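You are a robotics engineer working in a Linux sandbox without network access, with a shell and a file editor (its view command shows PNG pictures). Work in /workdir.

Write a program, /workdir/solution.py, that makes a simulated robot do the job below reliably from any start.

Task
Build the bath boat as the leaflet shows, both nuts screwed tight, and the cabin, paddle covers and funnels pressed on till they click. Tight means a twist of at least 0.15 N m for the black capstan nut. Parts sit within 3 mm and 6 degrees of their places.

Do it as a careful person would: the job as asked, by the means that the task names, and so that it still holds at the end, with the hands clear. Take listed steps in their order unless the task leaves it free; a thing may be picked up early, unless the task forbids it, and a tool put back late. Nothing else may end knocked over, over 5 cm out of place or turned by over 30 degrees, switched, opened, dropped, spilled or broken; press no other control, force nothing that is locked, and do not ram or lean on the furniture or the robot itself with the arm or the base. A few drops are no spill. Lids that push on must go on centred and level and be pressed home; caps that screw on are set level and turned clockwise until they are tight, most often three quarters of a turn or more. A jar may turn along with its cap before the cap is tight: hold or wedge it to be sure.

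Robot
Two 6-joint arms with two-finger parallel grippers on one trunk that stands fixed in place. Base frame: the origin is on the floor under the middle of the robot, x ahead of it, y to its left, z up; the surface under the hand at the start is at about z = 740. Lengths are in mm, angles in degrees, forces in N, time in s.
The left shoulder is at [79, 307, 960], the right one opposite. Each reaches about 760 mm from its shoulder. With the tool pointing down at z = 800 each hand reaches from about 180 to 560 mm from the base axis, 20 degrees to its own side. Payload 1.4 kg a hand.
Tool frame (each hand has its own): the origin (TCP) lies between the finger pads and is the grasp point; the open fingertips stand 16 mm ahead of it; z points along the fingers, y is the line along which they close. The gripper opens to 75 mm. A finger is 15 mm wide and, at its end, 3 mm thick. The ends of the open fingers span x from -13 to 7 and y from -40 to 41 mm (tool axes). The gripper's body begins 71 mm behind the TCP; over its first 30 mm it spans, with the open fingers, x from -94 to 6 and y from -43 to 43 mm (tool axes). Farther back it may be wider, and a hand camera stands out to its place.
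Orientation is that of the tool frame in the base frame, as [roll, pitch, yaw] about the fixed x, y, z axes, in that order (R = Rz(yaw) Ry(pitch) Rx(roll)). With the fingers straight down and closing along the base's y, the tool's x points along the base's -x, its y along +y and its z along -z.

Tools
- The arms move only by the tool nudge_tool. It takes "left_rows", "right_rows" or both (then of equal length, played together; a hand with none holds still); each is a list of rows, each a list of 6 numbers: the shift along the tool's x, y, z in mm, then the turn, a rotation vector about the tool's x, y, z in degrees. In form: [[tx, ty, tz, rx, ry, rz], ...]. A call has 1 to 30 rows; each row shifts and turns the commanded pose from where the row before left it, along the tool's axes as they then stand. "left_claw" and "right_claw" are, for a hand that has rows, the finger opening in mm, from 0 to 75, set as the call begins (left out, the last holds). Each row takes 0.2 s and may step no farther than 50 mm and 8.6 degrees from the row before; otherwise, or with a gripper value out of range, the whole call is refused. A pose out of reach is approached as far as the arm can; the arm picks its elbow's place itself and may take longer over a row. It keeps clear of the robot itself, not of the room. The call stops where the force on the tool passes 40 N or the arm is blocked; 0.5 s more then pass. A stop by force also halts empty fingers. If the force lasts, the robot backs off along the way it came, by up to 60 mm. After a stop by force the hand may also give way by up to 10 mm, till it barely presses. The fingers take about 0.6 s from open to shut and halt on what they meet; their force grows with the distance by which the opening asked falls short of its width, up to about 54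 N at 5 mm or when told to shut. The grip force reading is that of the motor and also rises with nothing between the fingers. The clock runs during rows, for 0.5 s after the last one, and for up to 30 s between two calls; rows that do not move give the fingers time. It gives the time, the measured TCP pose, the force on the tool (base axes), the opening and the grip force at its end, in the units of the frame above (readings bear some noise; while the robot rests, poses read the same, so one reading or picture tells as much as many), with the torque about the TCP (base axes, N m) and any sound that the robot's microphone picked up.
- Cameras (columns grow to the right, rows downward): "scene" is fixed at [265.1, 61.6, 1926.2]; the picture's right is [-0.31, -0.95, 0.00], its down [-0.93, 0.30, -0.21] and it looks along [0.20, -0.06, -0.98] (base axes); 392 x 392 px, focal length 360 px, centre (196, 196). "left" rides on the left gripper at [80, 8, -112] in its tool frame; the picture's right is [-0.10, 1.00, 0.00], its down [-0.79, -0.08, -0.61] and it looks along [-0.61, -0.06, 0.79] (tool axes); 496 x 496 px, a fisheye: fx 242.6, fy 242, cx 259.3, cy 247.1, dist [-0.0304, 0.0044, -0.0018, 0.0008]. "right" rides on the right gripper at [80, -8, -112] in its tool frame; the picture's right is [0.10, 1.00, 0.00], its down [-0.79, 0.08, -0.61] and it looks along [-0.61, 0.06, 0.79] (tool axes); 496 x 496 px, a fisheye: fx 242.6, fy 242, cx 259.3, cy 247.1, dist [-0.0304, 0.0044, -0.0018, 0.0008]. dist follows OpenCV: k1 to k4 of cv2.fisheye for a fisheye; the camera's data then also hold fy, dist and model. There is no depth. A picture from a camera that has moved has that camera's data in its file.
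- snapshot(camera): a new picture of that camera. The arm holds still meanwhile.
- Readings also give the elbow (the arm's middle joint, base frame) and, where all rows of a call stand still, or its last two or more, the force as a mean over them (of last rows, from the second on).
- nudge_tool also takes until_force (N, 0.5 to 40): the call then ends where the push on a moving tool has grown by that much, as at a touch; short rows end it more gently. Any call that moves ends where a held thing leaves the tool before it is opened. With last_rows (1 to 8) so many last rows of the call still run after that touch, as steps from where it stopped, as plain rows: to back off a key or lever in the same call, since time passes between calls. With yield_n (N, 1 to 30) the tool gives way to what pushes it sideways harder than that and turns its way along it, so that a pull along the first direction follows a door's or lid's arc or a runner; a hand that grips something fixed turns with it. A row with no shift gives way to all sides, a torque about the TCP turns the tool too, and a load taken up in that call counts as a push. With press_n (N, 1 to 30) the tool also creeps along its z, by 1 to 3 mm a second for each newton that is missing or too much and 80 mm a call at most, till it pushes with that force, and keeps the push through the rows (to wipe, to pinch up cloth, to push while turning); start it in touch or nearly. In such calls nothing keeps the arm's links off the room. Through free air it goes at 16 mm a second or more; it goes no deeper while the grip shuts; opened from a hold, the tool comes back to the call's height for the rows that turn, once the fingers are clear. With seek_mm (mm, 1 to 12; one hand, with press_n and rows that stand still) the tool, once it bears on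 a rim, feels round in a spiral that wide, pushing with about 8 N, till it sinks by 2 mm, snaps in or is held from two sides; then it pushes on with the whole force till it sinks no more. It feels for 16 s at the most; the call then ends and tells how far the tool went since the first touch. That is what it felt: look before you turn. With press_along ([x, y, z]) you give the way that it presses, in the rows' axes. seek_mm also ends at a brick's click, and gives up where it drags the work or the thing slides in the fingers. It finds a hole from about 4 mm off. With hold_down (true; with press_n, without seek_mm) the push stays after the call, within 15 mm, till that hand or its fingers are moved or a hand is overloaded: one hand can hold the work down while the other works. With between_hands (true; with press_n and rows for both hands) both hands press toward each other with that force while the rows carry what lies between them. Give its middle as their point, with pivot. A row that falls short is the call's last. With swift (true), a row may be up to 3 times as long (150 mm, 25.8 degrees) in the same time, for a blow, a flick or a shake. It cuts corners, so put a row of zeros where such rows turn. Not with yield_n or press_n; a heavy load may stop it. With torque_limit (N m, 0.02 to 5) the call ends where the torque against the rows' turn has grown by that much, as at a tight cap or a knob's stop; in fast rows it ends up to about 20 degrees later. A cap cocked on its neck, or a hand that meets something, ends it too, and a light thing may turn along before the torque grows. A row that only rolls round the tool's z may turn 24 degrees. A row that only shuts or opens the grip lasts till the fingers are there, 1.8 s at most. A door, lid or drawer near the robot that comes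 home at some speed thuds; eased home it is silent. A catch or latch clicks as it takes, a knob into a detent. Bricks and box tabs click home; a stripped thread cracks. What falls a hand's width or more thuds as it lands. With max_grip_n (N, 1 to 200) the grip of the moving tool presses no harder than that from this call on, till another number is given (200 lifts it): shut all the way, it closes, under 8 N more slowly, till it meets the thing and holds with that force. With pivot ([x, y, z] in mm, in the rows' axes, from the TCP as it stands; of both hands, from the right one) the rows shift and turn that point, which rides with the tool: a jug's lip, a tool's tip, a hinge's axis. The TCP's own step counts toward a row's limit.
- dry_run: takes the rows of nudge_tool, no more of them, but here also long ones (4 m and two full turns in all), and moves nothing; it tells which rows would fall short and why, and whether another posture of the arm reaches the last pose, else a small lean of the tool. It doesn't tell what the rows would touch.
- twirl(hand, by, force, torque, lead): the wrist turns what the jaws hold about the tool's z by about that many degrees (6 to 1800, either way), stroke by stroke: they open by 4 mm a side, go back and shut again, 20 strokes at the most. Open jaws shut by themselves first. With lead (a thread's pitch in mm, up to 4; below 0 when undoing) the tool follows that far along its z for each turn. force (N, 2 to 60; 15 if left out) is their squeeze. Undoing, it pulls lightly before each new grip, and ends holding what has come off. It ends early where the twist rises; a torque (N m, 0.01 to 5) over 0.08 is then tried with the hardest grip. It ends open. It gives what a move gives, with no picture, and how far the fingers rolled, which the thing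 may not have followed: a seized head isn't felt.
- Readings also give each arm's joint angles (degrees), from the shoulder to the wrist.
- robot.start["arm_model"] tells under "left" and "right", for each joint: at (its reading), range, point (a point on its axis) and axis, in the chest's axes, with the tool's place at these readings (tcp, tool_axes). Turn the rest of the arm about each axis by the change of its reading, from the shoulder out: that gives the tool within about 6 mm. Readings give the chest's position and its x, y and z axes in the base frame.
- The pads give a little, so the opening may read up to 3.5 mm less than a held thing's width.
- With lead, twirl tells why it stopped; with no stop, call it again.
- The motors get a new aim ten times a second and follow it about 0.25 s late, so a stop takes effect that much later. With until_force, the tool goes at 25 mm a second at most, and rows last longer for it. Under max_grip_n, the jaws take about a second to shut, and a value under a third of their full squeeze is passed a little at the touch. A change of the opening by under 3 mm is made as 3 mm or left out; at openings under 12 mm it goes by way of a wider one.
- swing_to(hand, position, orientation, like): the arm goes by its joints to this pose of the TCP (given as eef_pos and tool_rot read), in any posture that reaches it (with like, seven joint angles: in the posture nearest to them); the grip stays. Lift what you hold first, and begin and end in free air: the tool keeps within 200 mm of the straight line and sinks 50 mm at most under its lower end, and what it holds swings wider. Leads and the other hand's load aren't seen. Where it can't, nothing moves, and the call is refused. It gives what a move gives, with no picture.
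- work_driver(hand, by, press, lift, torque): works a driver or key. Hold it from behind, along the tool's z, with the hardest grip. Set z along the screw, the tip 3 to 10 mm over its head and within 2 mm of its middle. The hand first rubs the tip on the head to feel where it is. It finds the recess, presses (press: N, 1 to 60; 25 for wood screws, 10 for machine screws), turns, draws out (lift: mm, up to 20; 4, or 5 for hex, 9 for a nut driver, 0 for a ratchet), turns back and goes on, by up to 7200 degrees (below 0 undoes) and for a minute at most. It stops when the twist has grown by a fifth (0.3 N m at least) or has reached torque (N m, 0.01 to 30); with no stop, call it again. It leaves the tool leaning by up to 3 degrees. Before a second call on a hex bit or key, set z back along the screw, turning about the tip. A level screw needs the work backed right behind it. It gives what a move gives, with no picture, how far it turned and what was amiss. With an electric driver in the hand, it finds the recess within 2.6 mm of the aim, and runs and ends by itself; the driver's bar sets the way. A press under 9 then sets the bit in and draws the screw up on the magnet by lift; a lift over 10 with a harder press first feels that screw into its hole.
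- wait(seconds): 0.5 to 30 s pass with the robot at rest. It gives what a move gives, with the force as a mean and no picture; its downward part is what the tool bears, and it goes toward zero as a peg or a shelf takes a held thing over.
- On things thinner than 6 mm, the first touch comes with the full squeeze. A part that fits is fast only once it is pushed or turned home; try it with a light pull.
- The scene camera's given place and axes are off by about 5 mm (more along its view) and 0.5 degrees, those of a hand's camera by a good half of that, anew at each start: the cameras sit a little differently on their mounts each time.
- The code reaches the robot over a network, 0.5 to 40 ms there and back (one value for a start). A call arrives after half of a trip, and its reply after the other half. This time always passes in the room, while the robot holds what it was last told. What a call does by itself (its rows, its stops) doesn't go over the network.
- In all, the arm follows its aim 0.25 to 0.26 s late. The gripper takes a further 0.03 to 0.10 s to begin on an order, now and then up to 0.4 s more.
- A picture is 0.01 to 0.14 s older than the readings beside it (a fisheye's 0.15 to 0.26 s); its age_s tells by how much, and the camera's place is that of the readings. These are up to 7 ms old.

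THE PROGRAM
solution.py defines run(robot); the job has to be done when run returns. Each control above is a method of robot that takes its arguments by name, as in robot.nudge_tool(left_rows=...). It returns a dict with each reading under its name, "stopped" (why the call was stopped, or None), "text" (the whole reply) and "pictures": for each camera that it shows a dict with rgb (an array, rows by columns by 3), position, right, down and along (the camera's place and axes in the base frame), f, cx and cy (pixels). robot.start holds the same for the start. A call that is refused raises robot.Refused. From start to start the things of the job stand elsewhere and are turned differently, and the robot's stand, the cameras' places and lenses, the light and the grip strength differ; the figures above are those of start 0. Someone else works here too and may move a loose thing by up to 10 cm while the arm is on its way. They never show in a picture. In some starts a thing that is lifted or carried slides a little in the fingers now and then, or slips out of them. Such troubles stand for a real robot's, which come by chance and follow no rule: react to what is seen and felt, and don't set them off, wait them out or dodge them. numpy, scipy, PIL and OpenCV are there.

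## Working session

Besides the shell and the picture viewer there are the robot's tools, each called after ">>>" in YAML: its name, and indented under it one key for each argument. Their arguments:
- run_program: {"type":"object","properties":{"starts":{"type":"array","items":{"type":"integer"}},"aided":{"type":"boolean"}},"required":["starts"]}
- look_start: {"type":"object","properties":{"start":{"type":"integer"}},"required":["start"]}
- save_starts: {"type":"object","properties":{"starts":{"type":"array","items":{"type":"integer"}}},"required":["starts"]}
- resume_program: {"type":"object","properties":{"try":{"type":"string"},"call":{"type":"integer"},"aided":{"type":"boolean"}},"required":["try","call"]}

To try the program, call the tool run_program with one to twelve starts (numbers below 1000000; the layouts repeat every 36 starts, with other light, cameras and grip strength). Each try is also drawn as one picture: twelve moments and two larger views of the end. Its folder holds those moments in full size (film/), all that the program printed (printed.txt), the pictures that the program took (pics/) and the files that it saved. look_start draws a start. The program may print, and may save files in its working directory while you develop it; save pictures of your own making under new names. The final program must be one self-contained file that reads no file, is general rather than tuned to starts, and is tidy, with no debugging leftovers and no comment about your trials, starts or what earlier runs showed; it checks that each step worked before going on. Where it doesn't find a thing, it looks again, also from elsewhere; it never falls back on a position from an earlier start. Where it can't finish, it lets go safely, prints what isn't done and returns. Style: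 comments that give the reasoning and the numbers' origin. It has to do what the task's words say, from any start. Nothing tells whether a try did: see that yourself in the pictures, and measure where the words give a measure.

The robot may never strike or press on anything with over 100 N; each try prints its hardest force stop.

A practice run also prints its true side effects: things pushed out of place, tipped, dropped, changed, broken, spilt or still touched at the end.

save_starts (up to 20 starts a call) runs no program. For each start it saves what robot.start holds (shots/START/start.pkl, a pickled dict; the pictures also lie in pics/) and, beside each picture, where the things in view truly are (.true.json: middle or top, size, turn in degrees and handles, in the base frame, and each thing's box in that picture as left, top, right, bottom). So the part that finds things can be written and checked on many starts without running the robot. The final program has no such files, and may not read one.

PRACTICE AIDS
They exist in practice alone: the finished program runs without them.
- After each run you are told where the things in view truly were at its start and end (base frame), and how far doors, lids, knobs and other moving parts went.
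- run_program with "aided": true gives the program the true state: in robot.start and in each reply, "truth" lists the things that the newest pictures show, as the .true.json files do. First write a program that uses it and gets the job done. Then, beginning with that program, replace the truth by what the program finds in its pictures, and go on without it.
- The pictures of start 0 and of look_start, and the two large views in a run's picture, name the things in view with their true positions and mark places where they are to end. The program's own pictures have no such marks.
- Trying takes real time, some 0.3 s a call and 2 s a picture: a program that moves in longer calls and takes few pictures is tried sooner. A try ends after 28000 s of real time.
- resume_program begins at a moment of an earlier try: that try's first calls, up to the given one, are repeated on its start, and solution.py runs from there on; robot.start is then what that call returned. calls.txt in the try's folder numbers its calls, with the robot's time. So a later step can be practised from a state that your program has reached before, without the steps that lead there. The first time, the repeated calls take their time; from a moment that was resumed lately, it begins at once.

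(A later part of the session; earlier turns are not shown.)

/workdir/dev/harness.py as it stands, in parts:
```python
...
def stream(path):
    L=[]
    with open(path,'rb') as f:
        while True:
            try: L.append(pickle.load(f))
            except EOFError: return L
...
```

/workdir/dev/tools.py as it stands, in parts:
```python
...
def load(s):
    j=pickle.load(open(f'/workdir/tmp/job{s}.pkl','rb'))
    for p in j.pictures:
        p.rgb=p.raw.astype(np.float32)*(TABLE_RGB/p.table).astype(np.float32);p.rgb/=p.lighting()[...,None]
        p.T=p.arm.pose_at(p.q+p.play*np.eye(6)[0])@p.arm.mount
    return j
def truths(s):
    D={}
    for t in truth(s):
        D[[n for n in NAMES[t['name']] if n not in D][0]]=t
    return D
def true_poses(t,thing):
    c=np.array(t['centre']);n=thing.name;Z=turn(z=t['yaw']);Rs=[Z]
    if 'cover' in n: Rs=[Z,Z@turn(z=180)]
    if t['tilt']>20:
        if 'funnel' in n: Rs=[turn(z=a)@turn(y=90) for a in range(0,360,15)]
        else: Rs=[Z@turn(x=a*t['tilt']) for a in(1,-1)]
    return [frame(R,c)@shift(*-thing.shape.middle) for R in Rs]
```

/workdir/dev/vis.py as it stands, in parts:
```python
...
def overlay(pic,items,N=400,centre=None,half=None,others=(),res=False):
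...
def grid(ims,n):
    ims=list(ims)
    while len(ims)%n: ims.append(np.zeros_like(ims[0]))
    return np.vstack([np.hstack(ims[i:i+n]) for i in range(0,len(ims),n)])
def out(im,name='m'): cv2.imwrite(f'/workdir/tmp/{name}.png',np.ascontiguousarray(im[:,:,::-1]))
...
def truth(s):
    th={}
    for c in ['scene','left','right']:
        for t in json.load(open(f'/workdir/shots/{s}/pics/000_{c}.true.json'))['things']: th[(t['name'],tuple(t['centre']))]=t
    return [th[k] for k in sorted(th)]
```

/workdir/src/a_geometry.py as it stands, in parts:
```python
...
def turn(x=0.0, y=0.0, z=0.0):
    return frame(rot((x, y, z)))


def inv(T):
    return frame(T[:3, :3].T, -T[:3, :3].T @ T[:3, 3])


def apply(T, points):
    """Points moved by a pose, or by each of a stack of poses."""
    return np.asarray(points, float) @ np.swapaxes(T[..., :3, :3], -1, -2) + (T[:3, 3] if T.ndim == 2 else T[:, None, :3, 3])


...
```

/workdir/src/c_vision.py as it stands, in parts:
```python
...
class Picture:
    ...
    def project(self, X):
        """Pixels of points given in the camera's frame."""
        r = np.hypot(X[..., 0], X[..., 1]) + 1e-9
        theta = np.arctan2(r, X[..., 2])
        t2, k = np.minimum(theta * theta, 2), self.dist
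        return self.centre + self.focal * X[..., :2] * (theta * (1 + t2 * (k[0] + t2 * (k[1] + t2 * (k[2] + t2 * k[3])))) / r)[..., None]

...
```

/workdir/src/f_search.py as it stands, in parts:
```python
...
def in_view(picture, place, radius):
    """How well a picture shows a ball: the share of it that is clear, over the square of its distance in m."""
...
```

```bash
cd /workdir && cat src/d_arm.py src/e_world.py
```

```text
from a_geometry import *

# ----------------------------------------------------------------------- arm
# Link lengths and joint ranges are those of robot.start["arm_model"]. The joints are yaw, shoulder,
# elbow, wrist pitch, wrist yaw and roll, with the right arm's signs for both arms.

UPPER_ARM, FOREARM, CRANK, WRIST = 264.0, 252.2, 13.76, 74.0
WRIST_TO_TCP = np.array([44.0, 0.0, 166.0])
DOWN = np.diag([-1.0, 1.0, -1.0])
# Inside the ranges by some degrees; the elbow also keeps off straight, and off folding the hand onto the arm.
LOWEST, HIGHEST = np.array([-100, -40, 22, -85, 8, -115]), np.array([100, 112, 148, 85, 172, 115])
STIFFNESS = np.array([1.4, 1.4, 1.4, 0.175, 0.175, 0.175])   # N m per degree: the readings while pressing
YAW_PLAY = 0.17   # degrees by which the arm trails its yaw motor, as the hand's camera shows
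PARKED = np.array([0.0, -8, 95, 80, 90, 0])


class Setback(Exception):
    """A step didn't come out as planned; the caller looks again and starts it anew."""


class Arm:
    """One arm. Joint readings are called q; pose() and the moves use true poses, by way of the calibration."""

    def __init__(self, robot, side):
        self.robot, self.side, self.sign = robot, side, 1 if side == 'left' else -1
        model, chest = robot.start['arm_model'][side], np.array(robot.start['chest position'])
        self.shoulder = chest + [model['point'][0][0], model['point'][0][1], model['point'][1][2]]
        # Six joint offsets, then the sag of the links in degrees per 100 mm of lever; the World refines them.
        self.calibration = np.array([0, 0, 0, 0, 0, 0, 0.1, 0.3, 0.4, 0.8, 1.2])
        self.base = np.array([0, 0, 0, 0, -0.6, 0.0])   # the twist by which the whole arm stands off, at the shoulder
        self.wobble = np.zeros(6)   # what the calibration leaves unexplained at the present pose
        self.lag = np.array([[0.3, 0.7, 0.5, 0.55, 0.45, 0.3]] * 2)   # friction's dead band, backward and forward
        self.play, self.travelled, self.held, self.heard = 0.0, 0.0, None, ''
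        self.q = self.inverse(self.read_pose(robot.start))
        self.read(robot.start)
        self.command = self.q
        picture = robot.start['pictures'][side]
        axes = Rotation.from_matrix(np.c_[picture['right'], picture['down'], picture['along']]).as_matrix()
        self.mount = inv(self.read_pose(robot.start)) @ frame(axes, picture['position'])

    # ---- kinematics

    def chain(self, q):
        """The tool's pose, and a point on and the direction of each joint's axis."""
        Z, pitch = about(2, q[..., 0]), q[..., 1] + q[..., 2] + q[..., 3]
        points = [self.shoulder + 0 * Z[..., 0], self.shoulder + 20 * Z[..., 0]]
        for length, angle in ((UPPER_ARM, q[..., 1]), (FOREARM, q[..., 1] + q[..., 2] - CRANK), (WRIST, pitch)):
            points.append(points[-1] + length * (Z @ about(1, angle))[..., 2])
        wrist = Z @ about(1, pitch)
        R = wrist @ about(0, q[..., 4] - 90) @ about(2, q[..., 5])
        axes = [Z[..., 2], Z[..., 1], Z[..., 1], Z[..., 1], wrist[..., 0], R[..., 2]]
        return frame(R, points[-1] + R @ WRIST_TO_TCP), np.stack(points + points[-1:], -2), np.stack(axes, -2)

    def forward(self, q):
        return self.chain(q)[0]

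    def inverse(self, T):
        """Joints for a pose or a stack of poses. Out of reach, the elbow comes out straight."""
        R = T[..., :3, :3]
        W = T[..., :3, 3] - R @ WRIST_TO_TCP - self.shoulder
        yaw = np.arctan2(W[..., 1], W[..., 0]) / RAD
        R = about(2, -yaw) @ R
        pitch = np.arctan2(R[..., 0, 2], R[..., 2, 2]) % (2 * np.pi)
        out, up = np.hypot(W[..., 0], W[..., 1]) - 20 - WRIST * np.sin(pitch), W[..., 2] - WRIST * np.cos(pitch)
        bend = np.arccos(np.clip((out ** 2 + up ** 2 - UPPER_ARM ** 2 - FOREARM ** 2) / (2 * UPPER_ARM * FOREARM), -1, 1))
        shoulder = (np.arctan2(out, up) - np.arctan2(FOREARM * np.sin(bend), UPPER_ARM + FOREARM * np.cos(bend))) / RAD
        elbow = bend / RAD + CRANK
        return np.stack([yaw, shoulder, elbow, pitch / RAD - shoulder - elbow, 90 - np.arcsin(R[..., 1, 2].clip(-1, 1)) / RAD,
                         np.arctan2(R[..., 1, 0], R[..., 1, 1]) / RAD], -1)

    def jacobian(self, q, point=None):
        """The twist of the TCP (or of a point that rides with the tool) per degree of each joint."""
        T, points, axes = self.chain(q)
        return np.vstack([cross(axes, (T[:3, 3] if point is None else point) - points).T * RAD, axes.T])

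    def error_terms(self, q):
        """The matrix that turns the calibration into true minus read joint angles."""
        T, points, axes = self.chain(q)
        hand = T[..., :3, 3] - T[..., :3, :3] @ [44.0, 0, 120]
        moments = -cross(axes, hand[..., None, :] - points)[..., 2] / 100
        terms = np.zeros(q.shape + (11,))
        terms[..., :6] = np.eye(6)
        terms[..., 1, 7] = UPPER_ARM * np.sin(q[..., 1] * RAD) / 100
        for joint, column in ((1, 6), (2, 8), (3, 9), (4, 10)):
            terms[..., joint, column] = moments[..., joint]
        return terms

    def true_joints(self, q):
        return q + self.error_terms(q) @ self.calibration

    def footing(self):
        return twisted(shift(*self.shoulder), self.base) @ shift(*-self.shoulder)

    def pose_at(self, q):
        return self.footing() @ self.forward(self.true_joints(q))

    def joints_for(self, T):
        """The readings at which the tool truly is at T."""
        true = self.inverse(inv(self.footing()) @ T)
        q = true - self.error_terms(true) @ self.calibration
        return true - self.error_terms(q) @ self.calibration

    @staticmethod
    def margin(q):
        return np.minimum(q - LOWEST, HIGHEST - q).min(-1)

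    def pose(self):
        return twisted(self.pose_at(self.q + self.play * np.eye(6)[0]), self.wobble)

    # ---- calls

    def read_pose(self, reply):
        return frame(Rotation.from_euler('xyz', reply[self.side + '_tool_rot'], degrees=True).as_matrix(),
                     reply[self.side + '_eef_pos'])

    def read(self, reply):
        q = self.inverse(self.read_pose(reply))
        self.play = np.clip(self.play - (q - self.q)[0], -YAW_PLAY, YAW_PLAY)
        self.travelled += np.abs(q - self.q).max()
        self.q, self.opening, self.reply = q, reply[self.side + '_grip_width'], reply
        self.force = np.array(reply.get(self.side + '_mean force', reply[self.side + '_force']))

    def swing(self, q):
        """Go by the joints. This sets the commanded pose outright, so it also brings my copy of it in step."""
        T = self.forward(q)
        self.read(self.robot.swing_to(hand=self.side, position=T[:3, 3].tolist(),
                                      orientation=Rotation.from_matrix(T[:3, :3]).as_euler('xyz', degrees=True).tolist()))
        self.command = self.q if self.reply['stopped'] else q

    def follow(self, path, claw=None, speed=1.0, rest=2, **options):
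        """Lead the command through a list of joint angles. Raises Setback if the robot cuts the call short.

        The arm trails by 0.25 s and a picture is as old again, so the last rows stand still.
        """
        steps = [self.command]
        for q in list(path) + list(path[-1:]) * rest:
            a, n = steps[-1], 1
            while True:
                part = a + (q - a) * np.linspace(0, 1, n + 1)[:, None]
                T = self.forward(part)
                far = np.linalg.norm(np.diff(T[:, :3, 3], axis=0), axis=1).max() / 48
                turned = np.arccos(np.clip(((T[1:, :3, :3] * T[:-1, :3, :3]).sum((1, 2)).min() - 1) / 2, -1, 1)) / RAD / 8.3
                if max(far, turned) <= speed:
                    break
                n = max(n + 1, int(n * max(far, turned) / speed))
            steps += list(part[1:])
        T = self.forward(np.array(steps))
        rows = [np.r_[D[:3, 3], rotvec(D)].tolist() for D in (inv(a) @ b for a, b in zip(T, T[1:]))]
        if claw is not None:
            options[self.side + '_claw'] = float(np.clip(claw, 0, 75))
        for i in range(0, len(rows), 30):
            self.read(self.robot.nudge_tool(**{self.side + '_rows': rows[i:i + 30]}, **options))
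            self.command = steps[min(i + 30, len(rows))]
            if self.reply['stopped']:
                self.command = self.q
                raise Setback(self.reply['stopped'])
            if 'as far as the arm can' in self.reply['text']:
                self.swing(self.q)
                raise Setback('the arm fell short')
        lead = self.command - self.q
        if np.abs(np.array(steps)[:, 0] - self.q[0]).max() > 2:   # after a long way the last direction decides
            self.play = -YAW_PLAY * np.clip(lead[0] / 0.15, -1, 1)

    def grip(self, opening, **options):
        self.follow([self.command], claw=opening, rest=1, **options)

    # ---- moves

    def aim(self, T):
        """Like joints_for, but allowing for the wobble and the yaw's play: for goals close by."""
        q = self.joints_for(twisted(T, -self.wobble))
        way = q[0] - self.q[0] - self.play
        q[0] -= self.play if abs(way) < 0.04 else -YAW_PLAY * np.sign(way)
        return q

    def step_to(self, T, point=None, slack=0.15, learn=True, **options):
        """One straight move. Each joint that has to move is led by its dead band; the others are left alone."""
        here = self.pose()
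        twist = twist_to(here, T)
        n = int(max(np.linalg.norm(twist[:3]) / 12, np.linalg.norm(twist[3:]) / 4)) + 1
        path = [self.aim(twisted(here, twist * (i + 1) / n)) for i in range(n)]
        if self.margin(np.array(path)).min() < -3:
            raise Setback('out of reach')
        worth = np.maximum(np.linalg.norm(self.jacobian(self.q, point)[:3], axis=0), 1.5)   # mm per degree
        start, before, lead, commands = self.q, self.q, self.command - self.q, []
        for q in path:
            moves = np.abs(q - before) * worth > slack
            lead = np.where(moves, np.where(q > before, self.lag[1], -self.lag[0]), lead)
            before = np.where(moves, q, before)
            commands.append(before + lead)
        self.follow(commands, **options)
        if learn:   # a joint that was told to move ends at the edge of its dead band
            for j in np.flatnonzero(before != start):
                way = int(lead[j] > 0)
                seen = (self.command - self.q)[j] * np.sign(lead[j])
                self.lag[way, j] = np.clip(0.25 * self.lag[way, j] + 0.75 * seen, 0.1, 1.5)

    def settle(self, T, tolerance=1.0, point=(0, 0, 10), turn_tolerance=1.0, tries=5):
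        """Bring the tool to T, judged at a point given in the tool's frame."""
        goal = apply(T, point)
        for _ in range(tries):
            here = self.pose()
            miss = apply(here, point) - goal
            if (np.linalg.norm(miss * [1, 1, 0.6]) < tolerance
                    and np.linalg.norm(twist_to(here, T)[3:]) < turn_tolerance):
                return
            self.step_to(T, goal, slack=0.4 * tolerance)
from b_parts import *
from c_vision import *
from d_arm import *

# --------------------------------------------------------------------- world


class World:
    """A Kalman filter over the arms' calibration and the poses of all things.

    Every outline that is fitted in a picture refines the thing's pose and the arm's calibration
    together. The state is kept in the arms and things themselves; here lives its covariance.
    """

    WOBBLE = np.array([0.6, 0.6, 0.6, 0.15, 0.15, 0.15])     # what the arm model leaves over
    FIT_ERROR = np.array([0.15, 0.15, 0.4, 0.35, 0.35, 0.2])  # what blur and shading do to a fit, camera axes

    def __init__(self, robot, things):
        self.robot, self.things = robot, things
        self.arms = [Arm(robot, side) for side in ('left', 'right')]
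        spread = []
        for arm in self.arms:   # per arm: calibration, base, camera mount, wobble
            arm.states = np.split(len(spread) + np.arange(29), [11, 17, 23])
            spread += [1.5, 1.5, 1.5, 2.5, 2.5, 3.5, 0.2, 0.3, 0.3, 0.4, 0.5, 6, 6, 1, 0.4, 0.4, 0,
                       2.5, 2.5, 2.5, 0.2, 0.2, 0.2, *self.WOBBLE]
        for thing in things:
            thing.states = len(spread) + np.arange(6)
            spread += [0.0] * 6
        self.P = np.diag(np.square(spread))
        self.fingers, self.table = {}, {'left': TABLE_RGB, 'right': TABLE_RGB}

    # ---- bookkeeping

    def place(self, thing, T, spread, holder=None):
        """Set a thing's pose afresh, with the spread of its twist."""
        thing.T, thing.holder = T, holder
        self.P[thing.states] = self.P[:, thing.states] = 0
        self.loosen(thing, spread)

    def loosen(self, thing, spread):
        self.P[thing.states, thing.states] += np.square(spread)

    def tie(self, thing, base, T, spread):
        """Set a thing's pose to one that shares the errors of the thing it sits on."""
        thing.T, thing.holder = T, None
        G = lever(T[:3, 3] - base.T[:3, 3])
        self.P[thing.states] = G @ self.P[base.states]
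        self.P[:, thing.states] = self.P[:, base.states] @ G.T
        self.loosen(thing, spread)

    def jostle(self, things, mm, degrees):
        """Allow for these things having slid on the table as one."""
        G = np.zeros((len(self.P), 6))
        for thing in things:
            G[thing.states] = lever(thing.T[:3, 3] - things[0].T[:3, 3]) * [mm, mm, 0, 0, 0, degrees]
        self.P += G @ G.T

    def correct(self, change):
        for arm in self.arms:
            calibration, base, mount, wobble = (change[states] for states in arm.states)
            arm.calibration, arm.base, arm.wobble = arm.calibration + calibration, arm.base + base, arm.wobble + wobble
            arm.mount = twisted(arm.mount, mount)
        for thing in self.things:
            if thing.T is not None:
                thing.T = twisted(thing.T, change[thing.states])

    # ---- seeing

    def look(self, arm):
        picture = Picture(self.robot.snapshot(camera=arm.side)['pictures'][arm.side], self.table[arm.side])
        self.table[arm.side] = picture.table
        opening = round(arm.opening)
        if opening not in self.fingers:
            self.fingers[opening] = hand_shapes(opening)
        picture.arm, picture.fingers, picture.q, picture.play = arm, self.fingers[opening], arm.q, arm.play
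        self.renew_wobble(arm)
        picture.T = arm.pose() @ arm.mount
        return picture

    def renew_wobble(self, arm):
        """The wobble is forgotten over some five degrees of joint travel."""
        kept, states = min(np.exp(-arm.travelled / 5), 0.95), arm.states[3]
        arm.wobble, arm.travelled = arm.wobble * kept, 0.0
        self.P[states] *= kept
        self.P[:, states] *= kept
        self.P[states, states] += (1 - kept ** 2) * self.WOBBLE ** 2

    def review(self, pictures, things):
        """Go through earlier pictures again, as if the arms stood where they took them."""
        now = [(arm.q, arm.play) for arm in self.arms]
        for picture in pictures:
            arm = picture.arm
            arm.q, arm.play, arm.travelled = picture.q, picture.play, np.inf
            self.renew_wobble(arm)
            picture.T = arm.pose() @ arm.mount
            for thing in things:
                self.observe(picture, thing)
        for arm, stand in zip(self.arms, now):
            (arm.q, arm.play), arm.travelled = stand, np.inf
            self.renew_wobble(arm)

    def bodies(self, picture, without=None):
        """All that may hide something in a picture, with poses in the camera's frame."""
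        tool, base = inv(picture.arm.mount), inv(picture.T)
        return [(picture.fingers, tool), (HAND_BODY, tool)] + [
            (thing.shape, base @ thing.pose()) for thing in self.things if thing.T is not None and thing is not without]

    def sensitivity(self, arm, thing, T):
        """How the pose T of a thing in the arm's camera changes with the state. No thing: the fingers."""
        H, tool, to_camera = np.zeros((6, len(self.P))), arm.pose(), inv(arm.mount)
        place = apply(arm.mount, T[:3, 3])
        calibration, base, mount, wobble = arm.states
        H[:, mount] = -both(to_camera) @ lever(place - arm.mount[:3, 3])
        if thing is not None and thing.holder is arm:
            H[:, thing.states] = both(to_camera)
        elif thing is not None:
            H[:, thing.states] = both(to_camera @ inv(tool))
            H[:, wobble] = -H[:, thing.states] @ lever(tool[:3, :3] @ place)
            H[:, base] = H[:, wobble] @ lever(tool[:3, 3] - arm.shoulder)
            H[:, calibration] = H[:, wobble] @ arm.jacobian(arm.true_joints(arm.q)) @ arm.error_terms(arm.q)
        return H

    def doubt(self, picture, T):
        """The covariance of where a known pose T appears in the picture, as far as it is due to the arm."""
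        probe = self.things[0]
        H = self.sensitivity(picture.arm, probe, inv(picture.T) @ T)
        H[:, probe.states] = 0
        return H @ self.P @ H.T + np.diag(self.FIT_ERROR ** 2)

    def observe(self, picture, thing=None, enough=0.5):
        """Fit a thing (or the fingers) in the newest picture and learn from it. Returns the fit, if it is good."""
        arm = picture.arm
        if thing is None:
            shape, T, others = picture.fingers, inv(arm.mount), [(HAND_BODY, inv(arm.mount))]
        else:
            shape, T, others = thing.shape, inv(picture.T) @ thing.pose(), self.bodies(picture, thing)
        H = self.sensitivity(arm, thing, T)
        S = H @ self.P @ H.T + np.diag(self.FIT_ERROR ** 2)
        fit = search_pose(picture, shape, T, S, others)
        self.last = fit
        if fit.score < enough or fit.support < 0.4 * enough or fit.length < 25:
            return None
        prior = np.linalg.inv(S)
        gain = self.P @ H.T @ prior
        self.correct(gain @ twist_to(T, fit.T))
        self.P -= gain @ (S - np.linalg.inv(prior + fit.information)) @ gain.T
        self.P = (self.P + self.P.T) / 2
        picture.T = arm.pose() @ arm.mount
        return fit
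```

```bash
cd /workdir && cat src/f_search.py src/g_motion.py src/h_job.py dev/harness.py dev/build.py dev/tail_survey.py dev/tools.py dev/vis.py dev/t_j.py
```

```text
from e_world import *

# ------------------------------------------------------------------- finding


def hand_mask(picture):
    """The pixels that the hand itself hides, or that lie outside the fisheye's circle."""
    if 'hand' not in picture.maps:
        steps = np.arange(0, picture.size, 4) + 1.5
        pixels = np.stack(np.meshgrid(steps, steps), -1).reshape(-1, 2)
        tool = inv(picture.arm.mount)
        hidden = np.isfinite(cast_scene([(picture.fingers, tool), (HAND_BODY, tool)], picture.rays(pixels))[0])
        hidden = (hidden | ~picture.shows(pixels, 2)).reshape(len(steps), -1).astype(np.uint8)
        picture.maps['hand'] = cv2.resize(cv2.dilate(hidden, np.ones((3, 3))), (picture.size,) * 2,
                                          interpolation=cv2.INTER_NEAREST) > 0
    return picture.maps['hand']


def patches(picture, thing):
    """The places where a patch of the thing's colours suggests that it lies."""
    like = np.max([picture.likeness(colour) for colour in thing.colours], axis=0)
    mask = ((like > 0.5) & (like > picture.likeness(TABLE)) & ~hand_mask(picture)).astype(np.uint8)
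    mask = cv2.morphologyEx(mask, cv2.MORPH_CLOSE, np.ones((3, 3)))
    count, labels, stats, centres = cv2.connectedComponentsWithStats(mask)
    height = apply(thing.rests[-1], thing.shape.middle)[2]
    side = np.sort(thing.shape.high - thing.shape.low)
    places = []
    for i in np.argsort(-stats[1:, 4]) + 1:
        place = picture.on_plane(centres[i], TABLE_Z + height)
        distance = np.linalg.norm(place - picture.T[:3, 3])
        area = stats[i, 4] * (distance / picture.focal[0]) ** 2
        if stats[i, 4] >= 8 and distance < 750 and thing.least < area < 2 * side[1] * side[2]:
            places.append(place)
    return places


def region_match(picture, thing, T, reach):
    """Paint the thing at pose T and slide that over the picture by up to reach mm.

    Returns a score (1: every pixel has its colour and none of them lies just outside) and the pose.
    """
    shape, seen = thing.shape, inv(picture.T) @ T
    pixels = picture.project(apply(seen, shape.corners))
    step = max(1.0, np.ptp(pixels, axis=0).max() / 48)
    slide = int(reach * picture.focal[0] / np.linalg.norm(apply(seen, shape.middle)) / step) + 1
    columns, rows = (np.arange(a - (3 + slide) * step, b + (3 + slide) * step, step) for a, b in zip(pixels.min(0), pixels.max(0)))
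    grid = np.stack(np.meshgrid(columns, rows), -1)
    inner = grid[slide:-slide, slide:-slide]
    painted = cast_scene([(shape, seen)], picture.rays(inner.reshape(-1, 2)), picture.T[2, :3])[1].reshape(inner.shape[:2])
    solid = painted != UNKNOWN
    known = picture.shows(grid, 1) & (picture.sample(grid, hand_mask(picture).astype(np.float32)) < 0.5)
    around = (cv2.dilate(solid.astype(np.uint8), np.ones((5, 5))) > 0) & ~solid
    table = picture.sample(grid, picture.likeness(TABLE))

    def correlate(values, template):
        return cv2.matchTemplate((values * known).astype(np.float32), template.astype(np.float32), cv2.TM_CCORR)

    colours = set(painted[solid]) - {GLARE, SHADED}
    if not colours:
        return 0.0, T
    like = {colour: picture.sample(grid, picture.likeness(colour)) for colour in colours}
    total = sum(correlate(like[colour] - 0.5 * table, painted == colour) for colour in colours)
    total = total - correlate(np.max([like[colour] for colour in colours], axis=0) * (1 - table), around)
    total /= np.isin(painted, list(colours)).sum()
    row, column = np.unravel_index(np.argmax(total), total.shape)
    middle = apply(T, shape.middle)
    pixel = picture.project(apply(seen, shape.middle)) + step * (np.array([column, row]) - slide)
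    return float(total[row, column]), shift(*(picture.on_plane(pixel, middle[2]) - middle)) @ T


def in_view(picture, place, radius):
    """How well a picture shows a ball: the share of it that is clear, over the square of its distance in m."""
    around = place + radius * np.array([[0, 0, 0], [1, 0, 0], [-1, 0, 0], [0, 1, 0], [0, -1, 0], [0.7, 0.7, 0], [-0.7, 0.7, 0],
                                        [0.7, -0.7, 0], [-0.7, -0.7, 0]])
    pixels = picture.project(apply(inv(picture.T), around))
    clear = picture.shows(pixels) & (picture.sample(pixels, hand_mask(picture).astype(np.float32)) < 0.5)
    return clear.mean() ** 4 / (np.linalg.norm(place - picture.T[:3, 3]) / 1000) ** 2


def guess_pose(world, picture, thing, place):
    """Try every way in which the thing could lie at a place. Returns the best score and pose."""
    guesses = []
    for rest in thing.rests:
        span = 360 if rest[2, 2] < 0.99 else 360 / thing.folds if thing.folds else 1
        for yaw in np.arange(0, span, 15):
            T = shift(place[0], place[1], TABLE_Z) @ turn(z=yaw) @ rest
            guesses.append(region_match(picture, thing, T, 8 + 0.5 * thing.shape.radius))
    guesses.sort(key=lambda guess: -guess[0])
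    return [lay(world, picture, thing, T) for score, T in guesses[:4] if score > max(0.2, 0.7 * guesses[0][0])]


def sightings(world, pictures, thing, allowed=lambda place: True):
    """All that looks like the thing in these pictures, as (score, pose), the best first.

    What lies on the table shows at the same place from everywhere; the leaflet's drawings don't.
    """
    places = np.array([place for picture in pictures for place in patches(picture, thing) if allowed(place)]).reshape(-1, 3)
    found, size = [], 12 + 0.6 * thing.shape.radius
    for _ in range(12):
        if len(places) == 0:
            break
        near = np.linalg.norm(places[:, None] - places, axis=2) < size
        group = near[np.argmax(near.sum(1))]
        place, places = np.median(places[group], axis=0), places[~group]
        quality = np.array([in_view(picture, place, 0.8 * thing.shape.radius) for picture in pictures])
        views = [pictures[i] for i in np.argsort(-quality)[:4] if quality[i] >= 0.25 * quality.max()]
        if group.sum() < 0.5 * len(views):
            continue
        options = []
        for view in views[:2]:
            for score, T in guess_pose(world, view, thing, place):
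                regions = [region_match(picture, thing, T, 10)[0] for picture in views]
                options.append((score * np.clip(np.mean(regions) / 0.65, 0, 1), T))
            if max([score for score, T in options], default=0) > 0.55 or not options:
                break
        if options:
            found.append(max(options, key=lambda option: option[0]))
    return sorted(found, key=lambda option: -option[0])


def lay(world, picture, thing, T):
    """Refine a guess of a thing lying on the table. Returns a score and the pose."""
    seen = inv(picture.T) @ T
    G = both(inv(picture.T)) @ lever(T[:3, 3] - apply(T, thing.shape.middle)) * [3, 3, 0.3, 0.3, 0.3, 6]
    covariance = G @ G.T + world.doubt(picture, T)
    fit = search_pose(picture, thing.shape, seen, covariance, world.bodies(picture, thing)[:2])
    return (fit.score + fit.support) / 2, picture.T @ fit.T
from f_search import *

# -------------------------------------------------------------------- motion


def finger_points(opening):
    """Points all over the fingers, closest together near their tips."""
    z = np.array([16, 13, 10, 6, 2, -3, -8, -14, -20, -27, -34, -41, -49, -57, -68.0])
    sections = np.array(FINGER)[::-1]
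    back, front, thick = (np.interp(z, sections[:, 0], sections[:, k]) for k in (1, 2, 3))
    return np.vstack([np.c_[back + a * (front - back), side * (opening / 2 + b * thick), z]
                      for side in (1, -1) for a in (0, 0.33, 0.67, 1) for b in (0, 1)])


def body_points():
    """Points on the gripper's body and on its camera, which stands out by 15 mm beyond its lens."""
    def skin(low, high, step):
        grid = np.stack(np.meshgrid(*[np.linspace(a, b, int((b - a) / step) + 2) for a, b in zip(low, high)]), -1).reshape(-1, 3)
        return grid[((grid == low) | (grid == high)).any(1)]
    camera = apply(shift(80, 0, -112) @ turn(y=-37.7), skin((-17, -28, -25), (17, 28, 5), 20))
    return np.vstack([skin((-94, -46, -205), (8, 46, -71), 30), camera])


BODY_POINTS = body_points()


def in_bounds(T):
    """Whether the hand, at each of these poses, keeps off the shelf in front of the robot's chest."""
    points = apply(T, BODY_POINTS)
    return (points[..., 0] > 145).all(-1)


def viewpoints(arm, target, distance, lowest, count=800):
    """Joint angles from which the camera sees the target from that distance, just beyond the fingertips."""
    pitch, side, roll = np.random.default_rng(0).uniform((130, -30, -100), (200, 30, 100), (count, 3)).T
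    R = about(2, heading(target - arm.shoulder) + 0 * roll) @ about(1, pitch) @ about(0, side) @ about(2, roll)
    T = frame(R, target - R @ apply(arm.mount, distance * unit([0, -0.4, 1])))
    q = arm.joints_for(T)
    points = apply(T, np.vstack([BODY_POINTS, finger_points(75)[::15]]))
    good = (arm.margin(q) > 4) & in_bounds(T) & (points[..., 2].min(1) > lowest) & (np.abs(points[..., 1]).max(1) < 480)
    good &= (points[..., 0].max(1) < 620)
    return q[good]
from g_motion import *

# ----------------------------------------------------------------------- job

# Survey poses of the left hand (the right one's are mirrored): x, y, z, the way it faces, its tilt forward.
LOOKOUTS = ((400, 170, 970, -20, 18), (330, 130, 950, -15, 0), (340, 340, 950, 5, 0), (420, 390, 940, 40, 22),
            (520, 350, 920, 5, 30), (500, 140, 920, -10, 30))


class Job:
    def __init__(self, robot):
        self.robot, self.things = robot, kit()
        self.world = World(robot, self.things)
        self.part = {thing.name: thing for thing in self.things}
        self.pictures = []

    def lookout(self, arm, k):
        x, y, z, facing, tilt = LOOKOUTS[k]
        return arm.joints_for(shift(x, arm.sign * y, z) @ turn(z=arm.sign * facing) @ turn(y=180 - tilt))

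    def park(self, arm):
        arm.follow([PARKED + [12 * arm.sign, 0, 0, 0, 0, 0]], claw=75)

    def glance(self, arm, q):
        """Go to q, take a picture and calibrate on the fingers and the hull."""
        world, hull = self.world, self.part['hull']
        arm.follow(q)
        picture = world.look(arm)
        self.pictures.append(picture)
        f = world.observe(picture)
        if hull.T is None:
            for score, T in sightings(world, [picture], hull)[:1]:
                if score > 0.45:
                    world.place(hull, shift(T[0, 3], T[1, 3], TABLE_Z) @ turn(z=heading(T[:, 0])), [25, 25, 0.1, 0.05, 0.05, 6])
        if hull.T is not None:
            world.observe(picture, hull)
            print(arm.side, f and round(f.score, 2), round(world.last.score, 2), round(world.last.support, 2), hull.T[:3, 3].round(1), arm.wobble.round(1))

    def calibrate(self, arm):
        visited, home = [arm.q], self.lookout(arm, 0)
        for k in range(8):
            target = apply(self.part['hull'].T, [60 * (k % 3 - 1), 0, 20])
            options = viewpoints(arm, target, (330, 260)[k % 2], TABLE_Z + 110)
            if len(options):
                apart = np.linalg.norm((options[:, None] - visited) * [1, 1, 1, 1, 1, 0.4], axis=2).min(1)
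                visited.append(options[np.argmax(apart)])
                self.glance(arm, [home, visited[-1]])
        arm.follow([home])

    def survey(self):
        for arm in self.world.arms:
            arm.swing(PARKED + [12 * arm.sign, 0, 0, 0, 0, 0])
        doubt = self.world.P.copy()
        for arm in self.world.arms:
            for k in range(len(LOOKOUTS)):
                self.glance(arm, [self.lookout(arm, k)])
            self.calibrate(arm)
            self.park(arm)
        # The first pictures were fitted from a poor guess, so start the filter anew from where it has got to.
        hull = self.part['hull']
        for _ in range(2):
            self.world.P = doubt.copy()
            self.world.loosen(hull, [25, 25, 0.1, 0.05, 0.05, 6])
            self.world.review(self.pictures[::-1], [None, hull])
import pickle,cv2,numpy as np,time,traceback,copy
cv2.setNumThreads(1)
def pack(r):
    r=dict(r)
    if r.get('pictures'):
        r['pictures']={k:{**p,'rgb':cv2.imencode('.png',np.asarray(p['rgb']),[cv2.IMWRITE_PNG_COMPRESSION,1])[1]} for k,p in r['pictures'].items()}
    return r
def unpack(r):
    r=dict(r)
    if r.get('pictures'):
        r['pictures']={k:{**p,'rgb':cv2.imdecode(p['rgb'],cv2.IMREAD_COLOR)} for k,p in r['pictures'].items()}
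    return r
class Recorder:
    """Logs every call and its reply to calls.pkl (a stream of pickles)."""
    def __init__(s,robot):
        s.robot=robot;s.start=robot.start;s.Refused=robot.Refused;s.n=0;s.f=open('calls.pkl','wb');s.put('start',{},robot.start);s.last=robot.start
    def put(s,name,kw,r): pickle.dump((name,kw,pack(r)),s.f);s.f.flush()
    def __getattr__(s,name):
        if name.startswith('__'): raise AttributeError(name)
        def call(**kw):
            r=getattr(s.robot,name)(**kw);s.n+=1;s.put(name,kw,r);s.last=r;return r
        return call
def stream(path):
    L=[]
    with open(path,'rb') as f:
        while True:
            try: L.append(pickle.load(f))
            except EOFError: return L
class Ended(BaseException): pass
class Replay:
    class Refused(Exception): pass
    def __init__(s,run,n=0):
        s.L=stream(f'/workdir/runs/{run}/calls.pkl');s.start=unpack(s.L[0][2]);s.n=n
    def __getattr__(s,name):
        if name.startswith('__'): raise AttributeError(name)
        def call(**kw):
            k=s.n+1
            while k<len(s.L) and s.L[k][0]!='snapshot': k+=1
            if name!='snapshot':
                k-=1
                while s.L[k][0]=='snapshot': k-=1
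                return {**s.L[k][2],'stopped':None,'text':''}
            if k>=len(s.L): raise Ended(k)
            s.n=k;return unpack(s.L[k][2])
        return call
# concatenates src/*.py into solution.py; with an argument appends dev/<arg>.py as a development tail
import glob,re,sys
parts=[]
for f in sorted(glob.glob('/workdir/src/[a-z]_*.py')):
    parts.append(re.sub(r'^from [a-z]_\w+ import \*\n','',open(f).read(),flags=re.M).strip('\n'))
text='\n\n\n'.join(parts)+'\n'
if len(sys.argv)>1:
    text="import os\nos.environ['OMP_NUM_THREADS']=os.environ['OPENBLAS_NUM_THREADS']='1'\n"+text+"\n\nimport sys\nsys.path.insert(0,'/workdir/dev')\nfrom harness import *\n"+open(f'/workdir/dev/{sys.argv[1]}.py').read()
open('/workdir/solution.py','w').write(text)
def run(robot):
    np.set_printoptions(precision=2,suppress=True,linewidth=170)
    import contextlib
    job=Job(Recorder(robot))
    with open('log.txt','w') as f, contextlib.redirect_stdout(f):
        job.survey()
    H=job.part['hull'].T;print(apply(H,[-17,0,30]),heading(H[:,0]),[a.calibration for a in job.world.arms])
from vis import *
from harness import *
from h_job import *
NAMES={'blue boat hull':['hull'],'steel ballast bar':['ballast bar'],'orange paddle wheels':['wheels'],'yellow rudder':['rudder'],'brown boat deck':['deck'],'teal cabin roof':['roof'],'cream wheelhouse':['wheelhouse'],'white mast':['mast'],'life ring':['life ring'],'black capstan nut':['first nut','second nut'],'red paddle cover':['red cover'],'green paddle cover':['green cover'],'white boat cabin':['cabin'],'yellow boat funnel':['first funnel','second funnel']}
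def load(s):
    j=pickle.load(open(f'/workdir/tmp/job{s}.pkl','rb'))
    for p in j.pictures:
        p.rgb=p.raw.astype(np.float32)*(TABLE_RGB/p.table).astype(np.float32);p.rgb/=p.lighting()[...,None]
        p.T=p.arm.pose_at(p.q+p.play*np.eye(6)[0])@p.arm.mount
    return j
def truths(s):
    D={}
    for t in truth(s):
        D[[n for n in NAMES[t['name']] if n not in D][0]]=t
    return D
def true_poses(t,thing):
    c=np.array(t['centre']);n=thing.name;Z=turn(z=t['yaw']);Rs=[Z]
    if 'cover' in n: Rs=[Z,Z@turn(z=180)]
    if t['tilt']>20:
        if 'funnel' in n: Rs=[turn(z=a)@turn(y=90) for a in range(0,360,15)]
        else: Rs=[Z@turn(x=a*t['tilt']) for a in(1,-1)]
    return [frame(R,c)@shift(*-thing.shape.middle) for R in Rs]
import sys;sys.path[:0]=['/workdir/src','/workdir/dev']
from c_vision import *
import pickle,json,time
np.set_printoptions(precision=2, suppress=True, linewidth=170)
def overlay(pic,items,N=400,centre=None,half=None,others=(),res=False):
    Es=[Edges(pic,s,T,[x for x in list(items)+list(others) if x[0] is not s or x[1] is not T],1.0) for s,T in items]
    if centre is None:
        px=np.vstack([e.pixel for e in Es]+([] if len(Es[0].pixel) else [np.array([[0,0],[495,495.]])]));centre=(px.min(0)+px.max(0))/2;half=(px.max(0)-px.min(0)).max()/2+10
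    k=N/(2*half);M=np.array([[k,0,N/2-k*centre[0]],[0,k,N/2-k*centre[1]]])
    im=cv2.warpAffine(np.clip(pic.rgb*1.15,0,255).astype(np.uint8),M,(N,N),flags=cv2.INTER_CUBIC)
    for e in Es:
        for p,b in zip(e.pixel@M[:,:2].T+M[:,2],e.border):
            x,y=int(round(p[0])),int(round(p[1]))
            if 0<=x<N and 0<=y<N: im[y,x]=(255,0,255) if b else (0,255,255)
    return im
def grid(ims,n):
    ims=list(ims)
    while len(ims)%n: ims.append(np.zeros_like(ims[0]))
    return np.vstack([np.hstack(ims[i:i+n]) for i in range(0,len(ims),n)])
def out(im,name='m'): cv2.imwrite(f'/workdir/tmp/{name}.png',np.ascontiguousarray(im[:,:,::-1]))
def label(im,t): cv2.putText(im,t,(3,14),0,0.45,(255,255,0),1,cv2.LINE_AA);return im
def truth(s):
    th={}
    for c in ['scene','left','right']:
        for t in json.load(open(f'/workdir/shots/{s}/pics/000_{c}.true.json'))['things']: th[(t['name'],tuple(t['centre']))]=t
    return [th[k] for k in sorted(th)]
from tools import *
for s in map(int,sys.argv[1:]):
    j=load(s);TR=truths(s);print('\n==',s)
    for th in kit()[1:]:
        if th.name.startswith('second'): continue
        t0=time.time();S=sightings(j.world,j.pictures,th);o=[]
        for sc,T in [x for x in S[:4] if x[0]>0.15]:
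            m=apply(T,th.shape.middle);n=min(TR,key=lambda n:np.linalg.norm(m-TR[n]['centre']));d=np.linalg.norm((m-TR[n]['centre'])[:2])
            if d>30: o.append(f'{sc:.2f}@({m[0]:.0f},{m[1]:.0f})')
            elif n.split()[-1]!=th.name.split()[-1]: o.append(f'{sc:.2f}@{n}')
            else: o.append(f"{sc:.2f}OK")
        print(f'{th.name[-8:]}',' | '.join(o),end=' ## ')
```

View /workdir/start0/pics/000_scene.png

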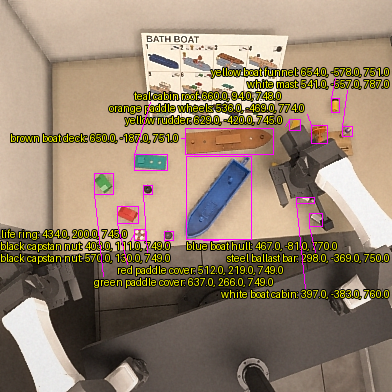

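```bash
cd /workdir && ls tmp runs start0 start0/pics && export OMP_NUM_THREADS=1 && cd dev && python3 -c "
from tools import *
for t in truth(0): print({k:v for k,v in t.items() if k not in ('box',)})
L=stream('/workdir/runs/013_start1/calls.pkl')
print({k:v for k,v in L[3][2].items() if k!='pictures'})
"; cat t_f.py t_m.py
```

```text
runs:
002_start1
003_start0
004_start0
005_start0
006_start2
007_start3
008_start10
008_start14
008_start2
009_start10
009_start2
010_start9
011_start9
012_start1
012_start11
012_start4
012_start8
013_start1
013_start11
013_start16
013_start8

start0:
pics

start0/pics:
000_left.json
000_left.png
000_right.json
000_right.png
000_scene.json
000_scene.png

tmp:
arm_006_start2.pkl
arm_007_start3.pkl
boot.pkl
cal1.pkl
cal4.pkl
col.pkl
fing.pkl
job1.pkl
job11.pkl
job16.pkl
job8.pkl
m.png
m2.png
meas.pkl
mont.py
obs.pkl
par.pkl
{'name': 'black capstan nut', 'centre': [403.0, 111.0, 749.0], 'size': [26.0, 26.0, 19.0], 'yaw': 9.0, 'tilt': 0, 'foot_top_z': [740.0, 759.0]}
{'name': 'black capstan nut', 'centre': [570.0, 130.0, 749.0], 'size': [26.0, 26.0, 19.0], 'yaw': 51.0, 'tilt': 0, 'foot_top_z': [740.0, 759.0]}
{'name': 'blue boat hull', 'centre': [467.0, -81.0, 770.0], 'size': [334.0, 74.0, 60.0], 'yaw': 124.0, 'tilt': 0, 'foot_top_z': [740.0, 800.0]}
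{'name': 'brown boat deck', 'centre': [650.0, -187.0, 751.0], 'size': [300.0, 74.0, 22.0], 'yaw': -103.0, 'tilt': 0, 'foot_top_z': [740.0, 762.0]}
{'name': 'cream wheelhouse', 'centre': [353.0, -483.0, 754.0], 'size': [31.0, 31.0, 28.0], 'yaw': -149.0, 'tilt': 0, 'foot_top_z': [740.0, 768.0]}
{'name': 'green paddle cover', 'centre': [637.0, 266.0, 749.0], 'size': [62.0, 36.0, 18.0], 'yaw': -160.0, 'tilt': 0, 'foot_top_z': [740.0, 758.0]}
{'name': 'life ring', 'centre': [434.0, 200.0, 745.0], 'size': [35.0, 35.0, 10.0], 'yaw': -47.0, 'tilt': 0, 'foot_top_z': [740.0, 750.0]}
{'name': 'orange paddle wheels', 'centre': [536.0, -469.0, 774.0], 'size': [48.0, 108.0, 48.0], 'yaw': -103.0, 'tilt': 15, 'foot_top_z': [745.0, 803.0]}
{'name': 'red paddle cover', 'centre': [512.0, 219.0, 749.0], 'size': [62.0, 37.0, 18.0], 'yaw': -133.0, 'tilt': 0, 'foot_top_z': [740.0, 758.0]}
{'name': 'steel ballast bar', 'centre': [298.0, -369.0, 750.0], 'size': [50.0, 18.0, 20.0], 'yaw': 36.0, 'tilt': 0, 'foot_top_z': [740.0, 760.0]}
{'name': 'teal cabin roof', 'centre': [660.0, 94.0, 748.0], 'size': [106.0, 48.0, 16.0], 'yaw': 66.0, 'tilt': 0, 'foot_top_z': [740.0, 756.0]}
{'name': 'white boat cabin', 'centre': [397.0, -383.0, 760.0], 'size': [94.0, 39.0, 53.0], 'yaw': -51.0, 'tilt': 90, 'foot_top_z': [740.0, 779.0]}
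{'name': 'white mast', 'centre': [541.0, -557.0, 787.0], 'size': [16.0, 16.0, 79.0], 'yaw': -103.0, 'tilt': 0, 'foot_top_z': [748.0, 827.0]}
{'name': 'yellow boat funnel', 'centre': [504.0, -308.0, 751.0], 'size': [21.0, 21.0, 42.0], 'yaw': 155.0, 'tilt': 90, 'foot_top_z': [740.0, 761.0]}
{'name': 'yellow boat funnel', 'centre': [654.0, -578.0, 751.0], 'size': [21.0, 21.0, 42.0], 'yaw': -171.0, 'tilt': 90, 'foot_top_z': [740.0, 761.0]}
{'name': 'yellow rudder', 'centre': [629.0, -420.0, 745.0], 'size': [28.0, 14.0, 47.0], 'yaw': -129.0, 'tilt': 82, 'foot_top_z': [735.0, 756.0]}
{'stopped': None, 'text': "t: 4.9\nleft_eef_pos: [400.9, 168.3, 979.2]\nleft_tool_rot: [-179.6, 19.6, 160.0]\nleft_force: [-0.5, 0.3, -0.7]\nleft_mean force: [-1.97, 0.79, -1.06]\nleft_torque: [0.01, 0.01, -0.03]\nleft_grip_width: 75.0\nleft_grip_force: 0.0\nleft_joint angles: [21.0, 11.8, 0.0, 91.5, 57.1, 89.9, 0.9]\nleft_elbow: [129.0, 273.1, 1218.0]\nright_eef_pos: [296.2, -351.3, 1050.1]\nright_tool_rot: [-179.3, 13.4, 167.6]\nright_force: [0.7, 0.6, -0.2]\nright_mean force: [1.1, 0.07, 0.67]\nright_torque: [-0.03, 0.0, 0.0]\nright_grip_width: 75.0\nright_grip_force: 0.0\nright_joint angles: [-11.7, -7.2, 0.0, 94.3, 79.4, 90.9, 0.6]\nright_elbow: [47.0, -297.1, 1222.0]\nleft joints allow a turn about the tool's z of: [120.0, -120.0]\nchest position: [0.1, -0.2, 960.0]\nchest axes: [[1.0, 0.0, 0.0], [0.0, 1.0, 0.0], [0.0, 0.0, 1.0]]", 't': 4.9, 'left_eef_pos': [400.9, 168.3, 979.2], 'left_tool_rot': [-179.6, 19.6, 160.0], 'left_force': [-0.5, 0.3, -0.7], 'left_mean force': [-1.97, 0.79, -1.06], 'left_torque': [0.01, 0.01, -0.03], 'left_grip_width': 75.0, 'left_grip_force': 0.0, 'left_joint angles': [21.0, 11.8, 0.0, 91.5, 57.1, 89.9, 0.9], 'left_elbow': [129.0, 273.1, 1218.0], 'right_eef_pos':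 [296.2, -351.3, 1050.1], 'right_tool_rot': [-179.3, 13.4, 167.6], 'right_force': [0.7, 0.6, -0.2], 'right_mean force': [1.1, 0.07, 0.67], 'right_torque': [-0.03, 0.0, 0.0], 'right_grip_width': 75.0, 'right_grip_force': 0.0, 'right_joint angles': [-11.7, -7.2, 0.0, 94.3, 79.4, 90.9, 0.6], 'right_elbow': [47.0, -297.1, 1222.0], "left joints allow a turn about the tool's z of": [120.0, -120.0], 'chest position': [0.1, -0.2, 960.0], 'chest axes': [[1.0, 0.0, 0.0], [0.0, 1.0, 0.0], [0.0, 0.0, 1.0]]}
from vis import *
from harness import *
from h_job import *
import contextlib,io
for s in (1,8,11,16):
    j=Job(Replay(f'013_start{s}'));o=j.world.observe;log=[]
    def spy(p,t=None,**k):
        f=o(p,t,**k)
        if t is not None: log.append((j.world.last.score,j.world.last.support,np.linalg.norm(p.arm.wobble[:3]),np.linalg.norm(p.arm.wobble[3:])))
        return f
    j.world.observe=spy;t0=time.time()
    with contextlib.redirect_stdout(io.StringIO()): j.survey()
    H=j.part['hull'].T;t=[t for t in truth(s) if 'hull' in t['name']][0]
    print(s,apply(H,[-17,0,30])-t['centre'],heading(H[:,0])-t['yaw'],[a.base for a in j.world.arms],time.time()-t0)
    log=np.array(log);n=len(j.pictures)
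    print((100*log[-n:][::-1]).round().astype(int).T)
    if s==8: print((100*log[:n]).round().astype(int).T)
    j.robot=j.world.robot=None;j.world.observe=None;del j.world.observe
    for a in j.world.arms: a.robot=None
    for p in j.pictures: p.maps={};p.rgb=None
    pickle.dump(j,open(f'/workdir/tmp/job{s}.pkl','wb'))
from tools import *
K={t.name:t for t in kit()};ims=[]
for s,n in((8,'cabin'),(8,'second nut'),(8,'first nut'),(16,'first nut'),(16,'second nut'),(8,'first funnel'),(8,'second funnel'),(8,'wheelhouse'),(16,'cabin'),(1,'ballast bar'),(11,'ballast bar'),(16,'wheelhouse')):
    j=load(s);TR=truths(s);th=K[n];c=np.array(TR[n]['centre'])
    q=np.array([in_view(p,c,0.8*th.shape.radius) for p in j.pictures]);V=[j.pictures[i] for i in np.argsort(-q)[:4] if q[i]>=.25*q.max()]
    npl=sum(np.linalg.norm(x-c)<12+.6*th.shape.radius for p in j.pictures for x in patches(p,th))
    G=guess_pose(j.world,V[0],th,c)
    if not G: print(s,n,'no guess',npl);T=true_poses(TR[n],th)[0]
    else: sc,T=max(G,key=lambda g:g[0])
    f=search_pose(V[0],th.shape,inv(V[0].T)@T,np.eye(6)*.3,j.world.bodies(V[0])[:2])
    print(s,n,npl,round(sc,2),round(f.score,2),round(f.support,2),np.array([region_match(p,th,T,5)[0] for p in V]),apply(T,th.shape.middle)-c)
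    for p in V[:2]:
        im=overlay(p,[(th.shape,inv(p.T)@T)],200);ims.append(label(im,f'{s}{n}'))
out(grid(ims,8))
```

```bash
cd /workdir/dev && export OMP_NUM_THREADS=1 && cat > t_n.py <<'E'
from tools import *
for s in range(20):
    TR=truths(s)
    if 'wheels' not in TR or 'mast' not in TR: print(s,'-');continue
    w,m=TR['wheels'],TR['mast']
    print(s,w['yaw'],m['yaw'],w['tilt'],(turn(z=-m['yaw'])[:3,:3]@(np.array(m['centre'])-w['centre'])).round(1),w['centre'],TR['deck']['yaw'],end=' | ')
ims=[]
for s in (1,8,11,16):
    j=load(s);TR=truths(s);c=(np.array(TR['wheels']['centre'])*2+TR['mast']['centre'])/3
    q=np.array([in_view(p,c,60) for p in j.pictures])
    for i in np.argsort(-q)[:2]:
        p=j.pictures[i];px=p.project(apply(inv(p.T),c));h=100*242/np.linalg.norm(c-p.T[:3,3])
        ims.append(overlay(p,[(j.part['mast'].shape,inv(p.T)@true_poses(TR['mast'],j.part['mast'])[0])],300,px,h))
out(grid(ims,4))
E
python3 t_n.py
```

```text
0 -103.0 -103.0 15 [84.6 24.7 13. ] [536.0, -469.0, 774.0] -103.0 | 1 -81.0 -81.0 15 [85. 25. 13.] [476.0, -129.0, 774.0] -86.0 | 2 -93.0 -93.0 15 [83.8 25.4 13. ] [403.0, -301.0, 774.0] 85.0 | 3 -93.0 -93.0 15 [83.8 25.4 13. ] [465.0, -198.0, 774.0] 97.0 | 4 -103.0 -103.0 15 [84.6 24.7 13. ] [536.0, -211.0, 774.0] -94.0 | 5 -107.0 -107.0 15 [84.2 25.7 13. ] [436.0, -252.0, 774.0] -95.0 | 6 -93.0 -93.0 15 [84.8 25.5 13. ] [524.0, -250.0, 774.0] -92.0 | 7 -89.0 -89.0 15 [83.5 25.5 13. ] [531.0, -217.0, 774.0] 101.0 | 8 -96.0 -96.0 15 [83.9 24.9 13. ] [717.0, -230.0, 774.0] 98.0 | 9 -93.0 -93.0 15 [83.8 25.4 13. ] [487.0, -306.0, 774.0] -92.0 | 10 -81.0 -81.0 15 [84.  25.2 13. ] [427.0, -385.0, 774.0] -96.0 | 11 -133.0 -133.0 15 [83.6 24.7 13. ] [481.0, -364.0, 774.0] -98.0 | 12 -60.0 -60.0 15 [84.  25.4 13. ] [537.0, -156.0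, 774.0] -93.0 | 13 -83.0 -83.0 15 [84.5 23.9 13. ] [564.0, -241.0, 774.0] 97.0 | 14 -86.0 -86.0 15 [83.9 24.2 13. ] [510.0, -315.0, 774.0] -91.0 | 15 -85.0 -85.0 15 [84.5 24.7 13. ] [504.0, -298.0, 774.0] -100.0 | 16 -80.0 -80.0 15 [83.6 24.9 13. ] [674.0, -136.0, 774.0] -79.0 | 17 -100.0 -100.0 15 [83.8 25.9 13. ] [574.0, -383.0, 774.0] -97.0 | 18 -98.0 -98.0 15 [84.3 25.  13. ] [418.0, -404.0, 774.0] -102.0 | 19 -108.0 -108.0 15 [84.3 25.3 13. ] [542.0, -434.0, 774.0] -103.0 | 
```

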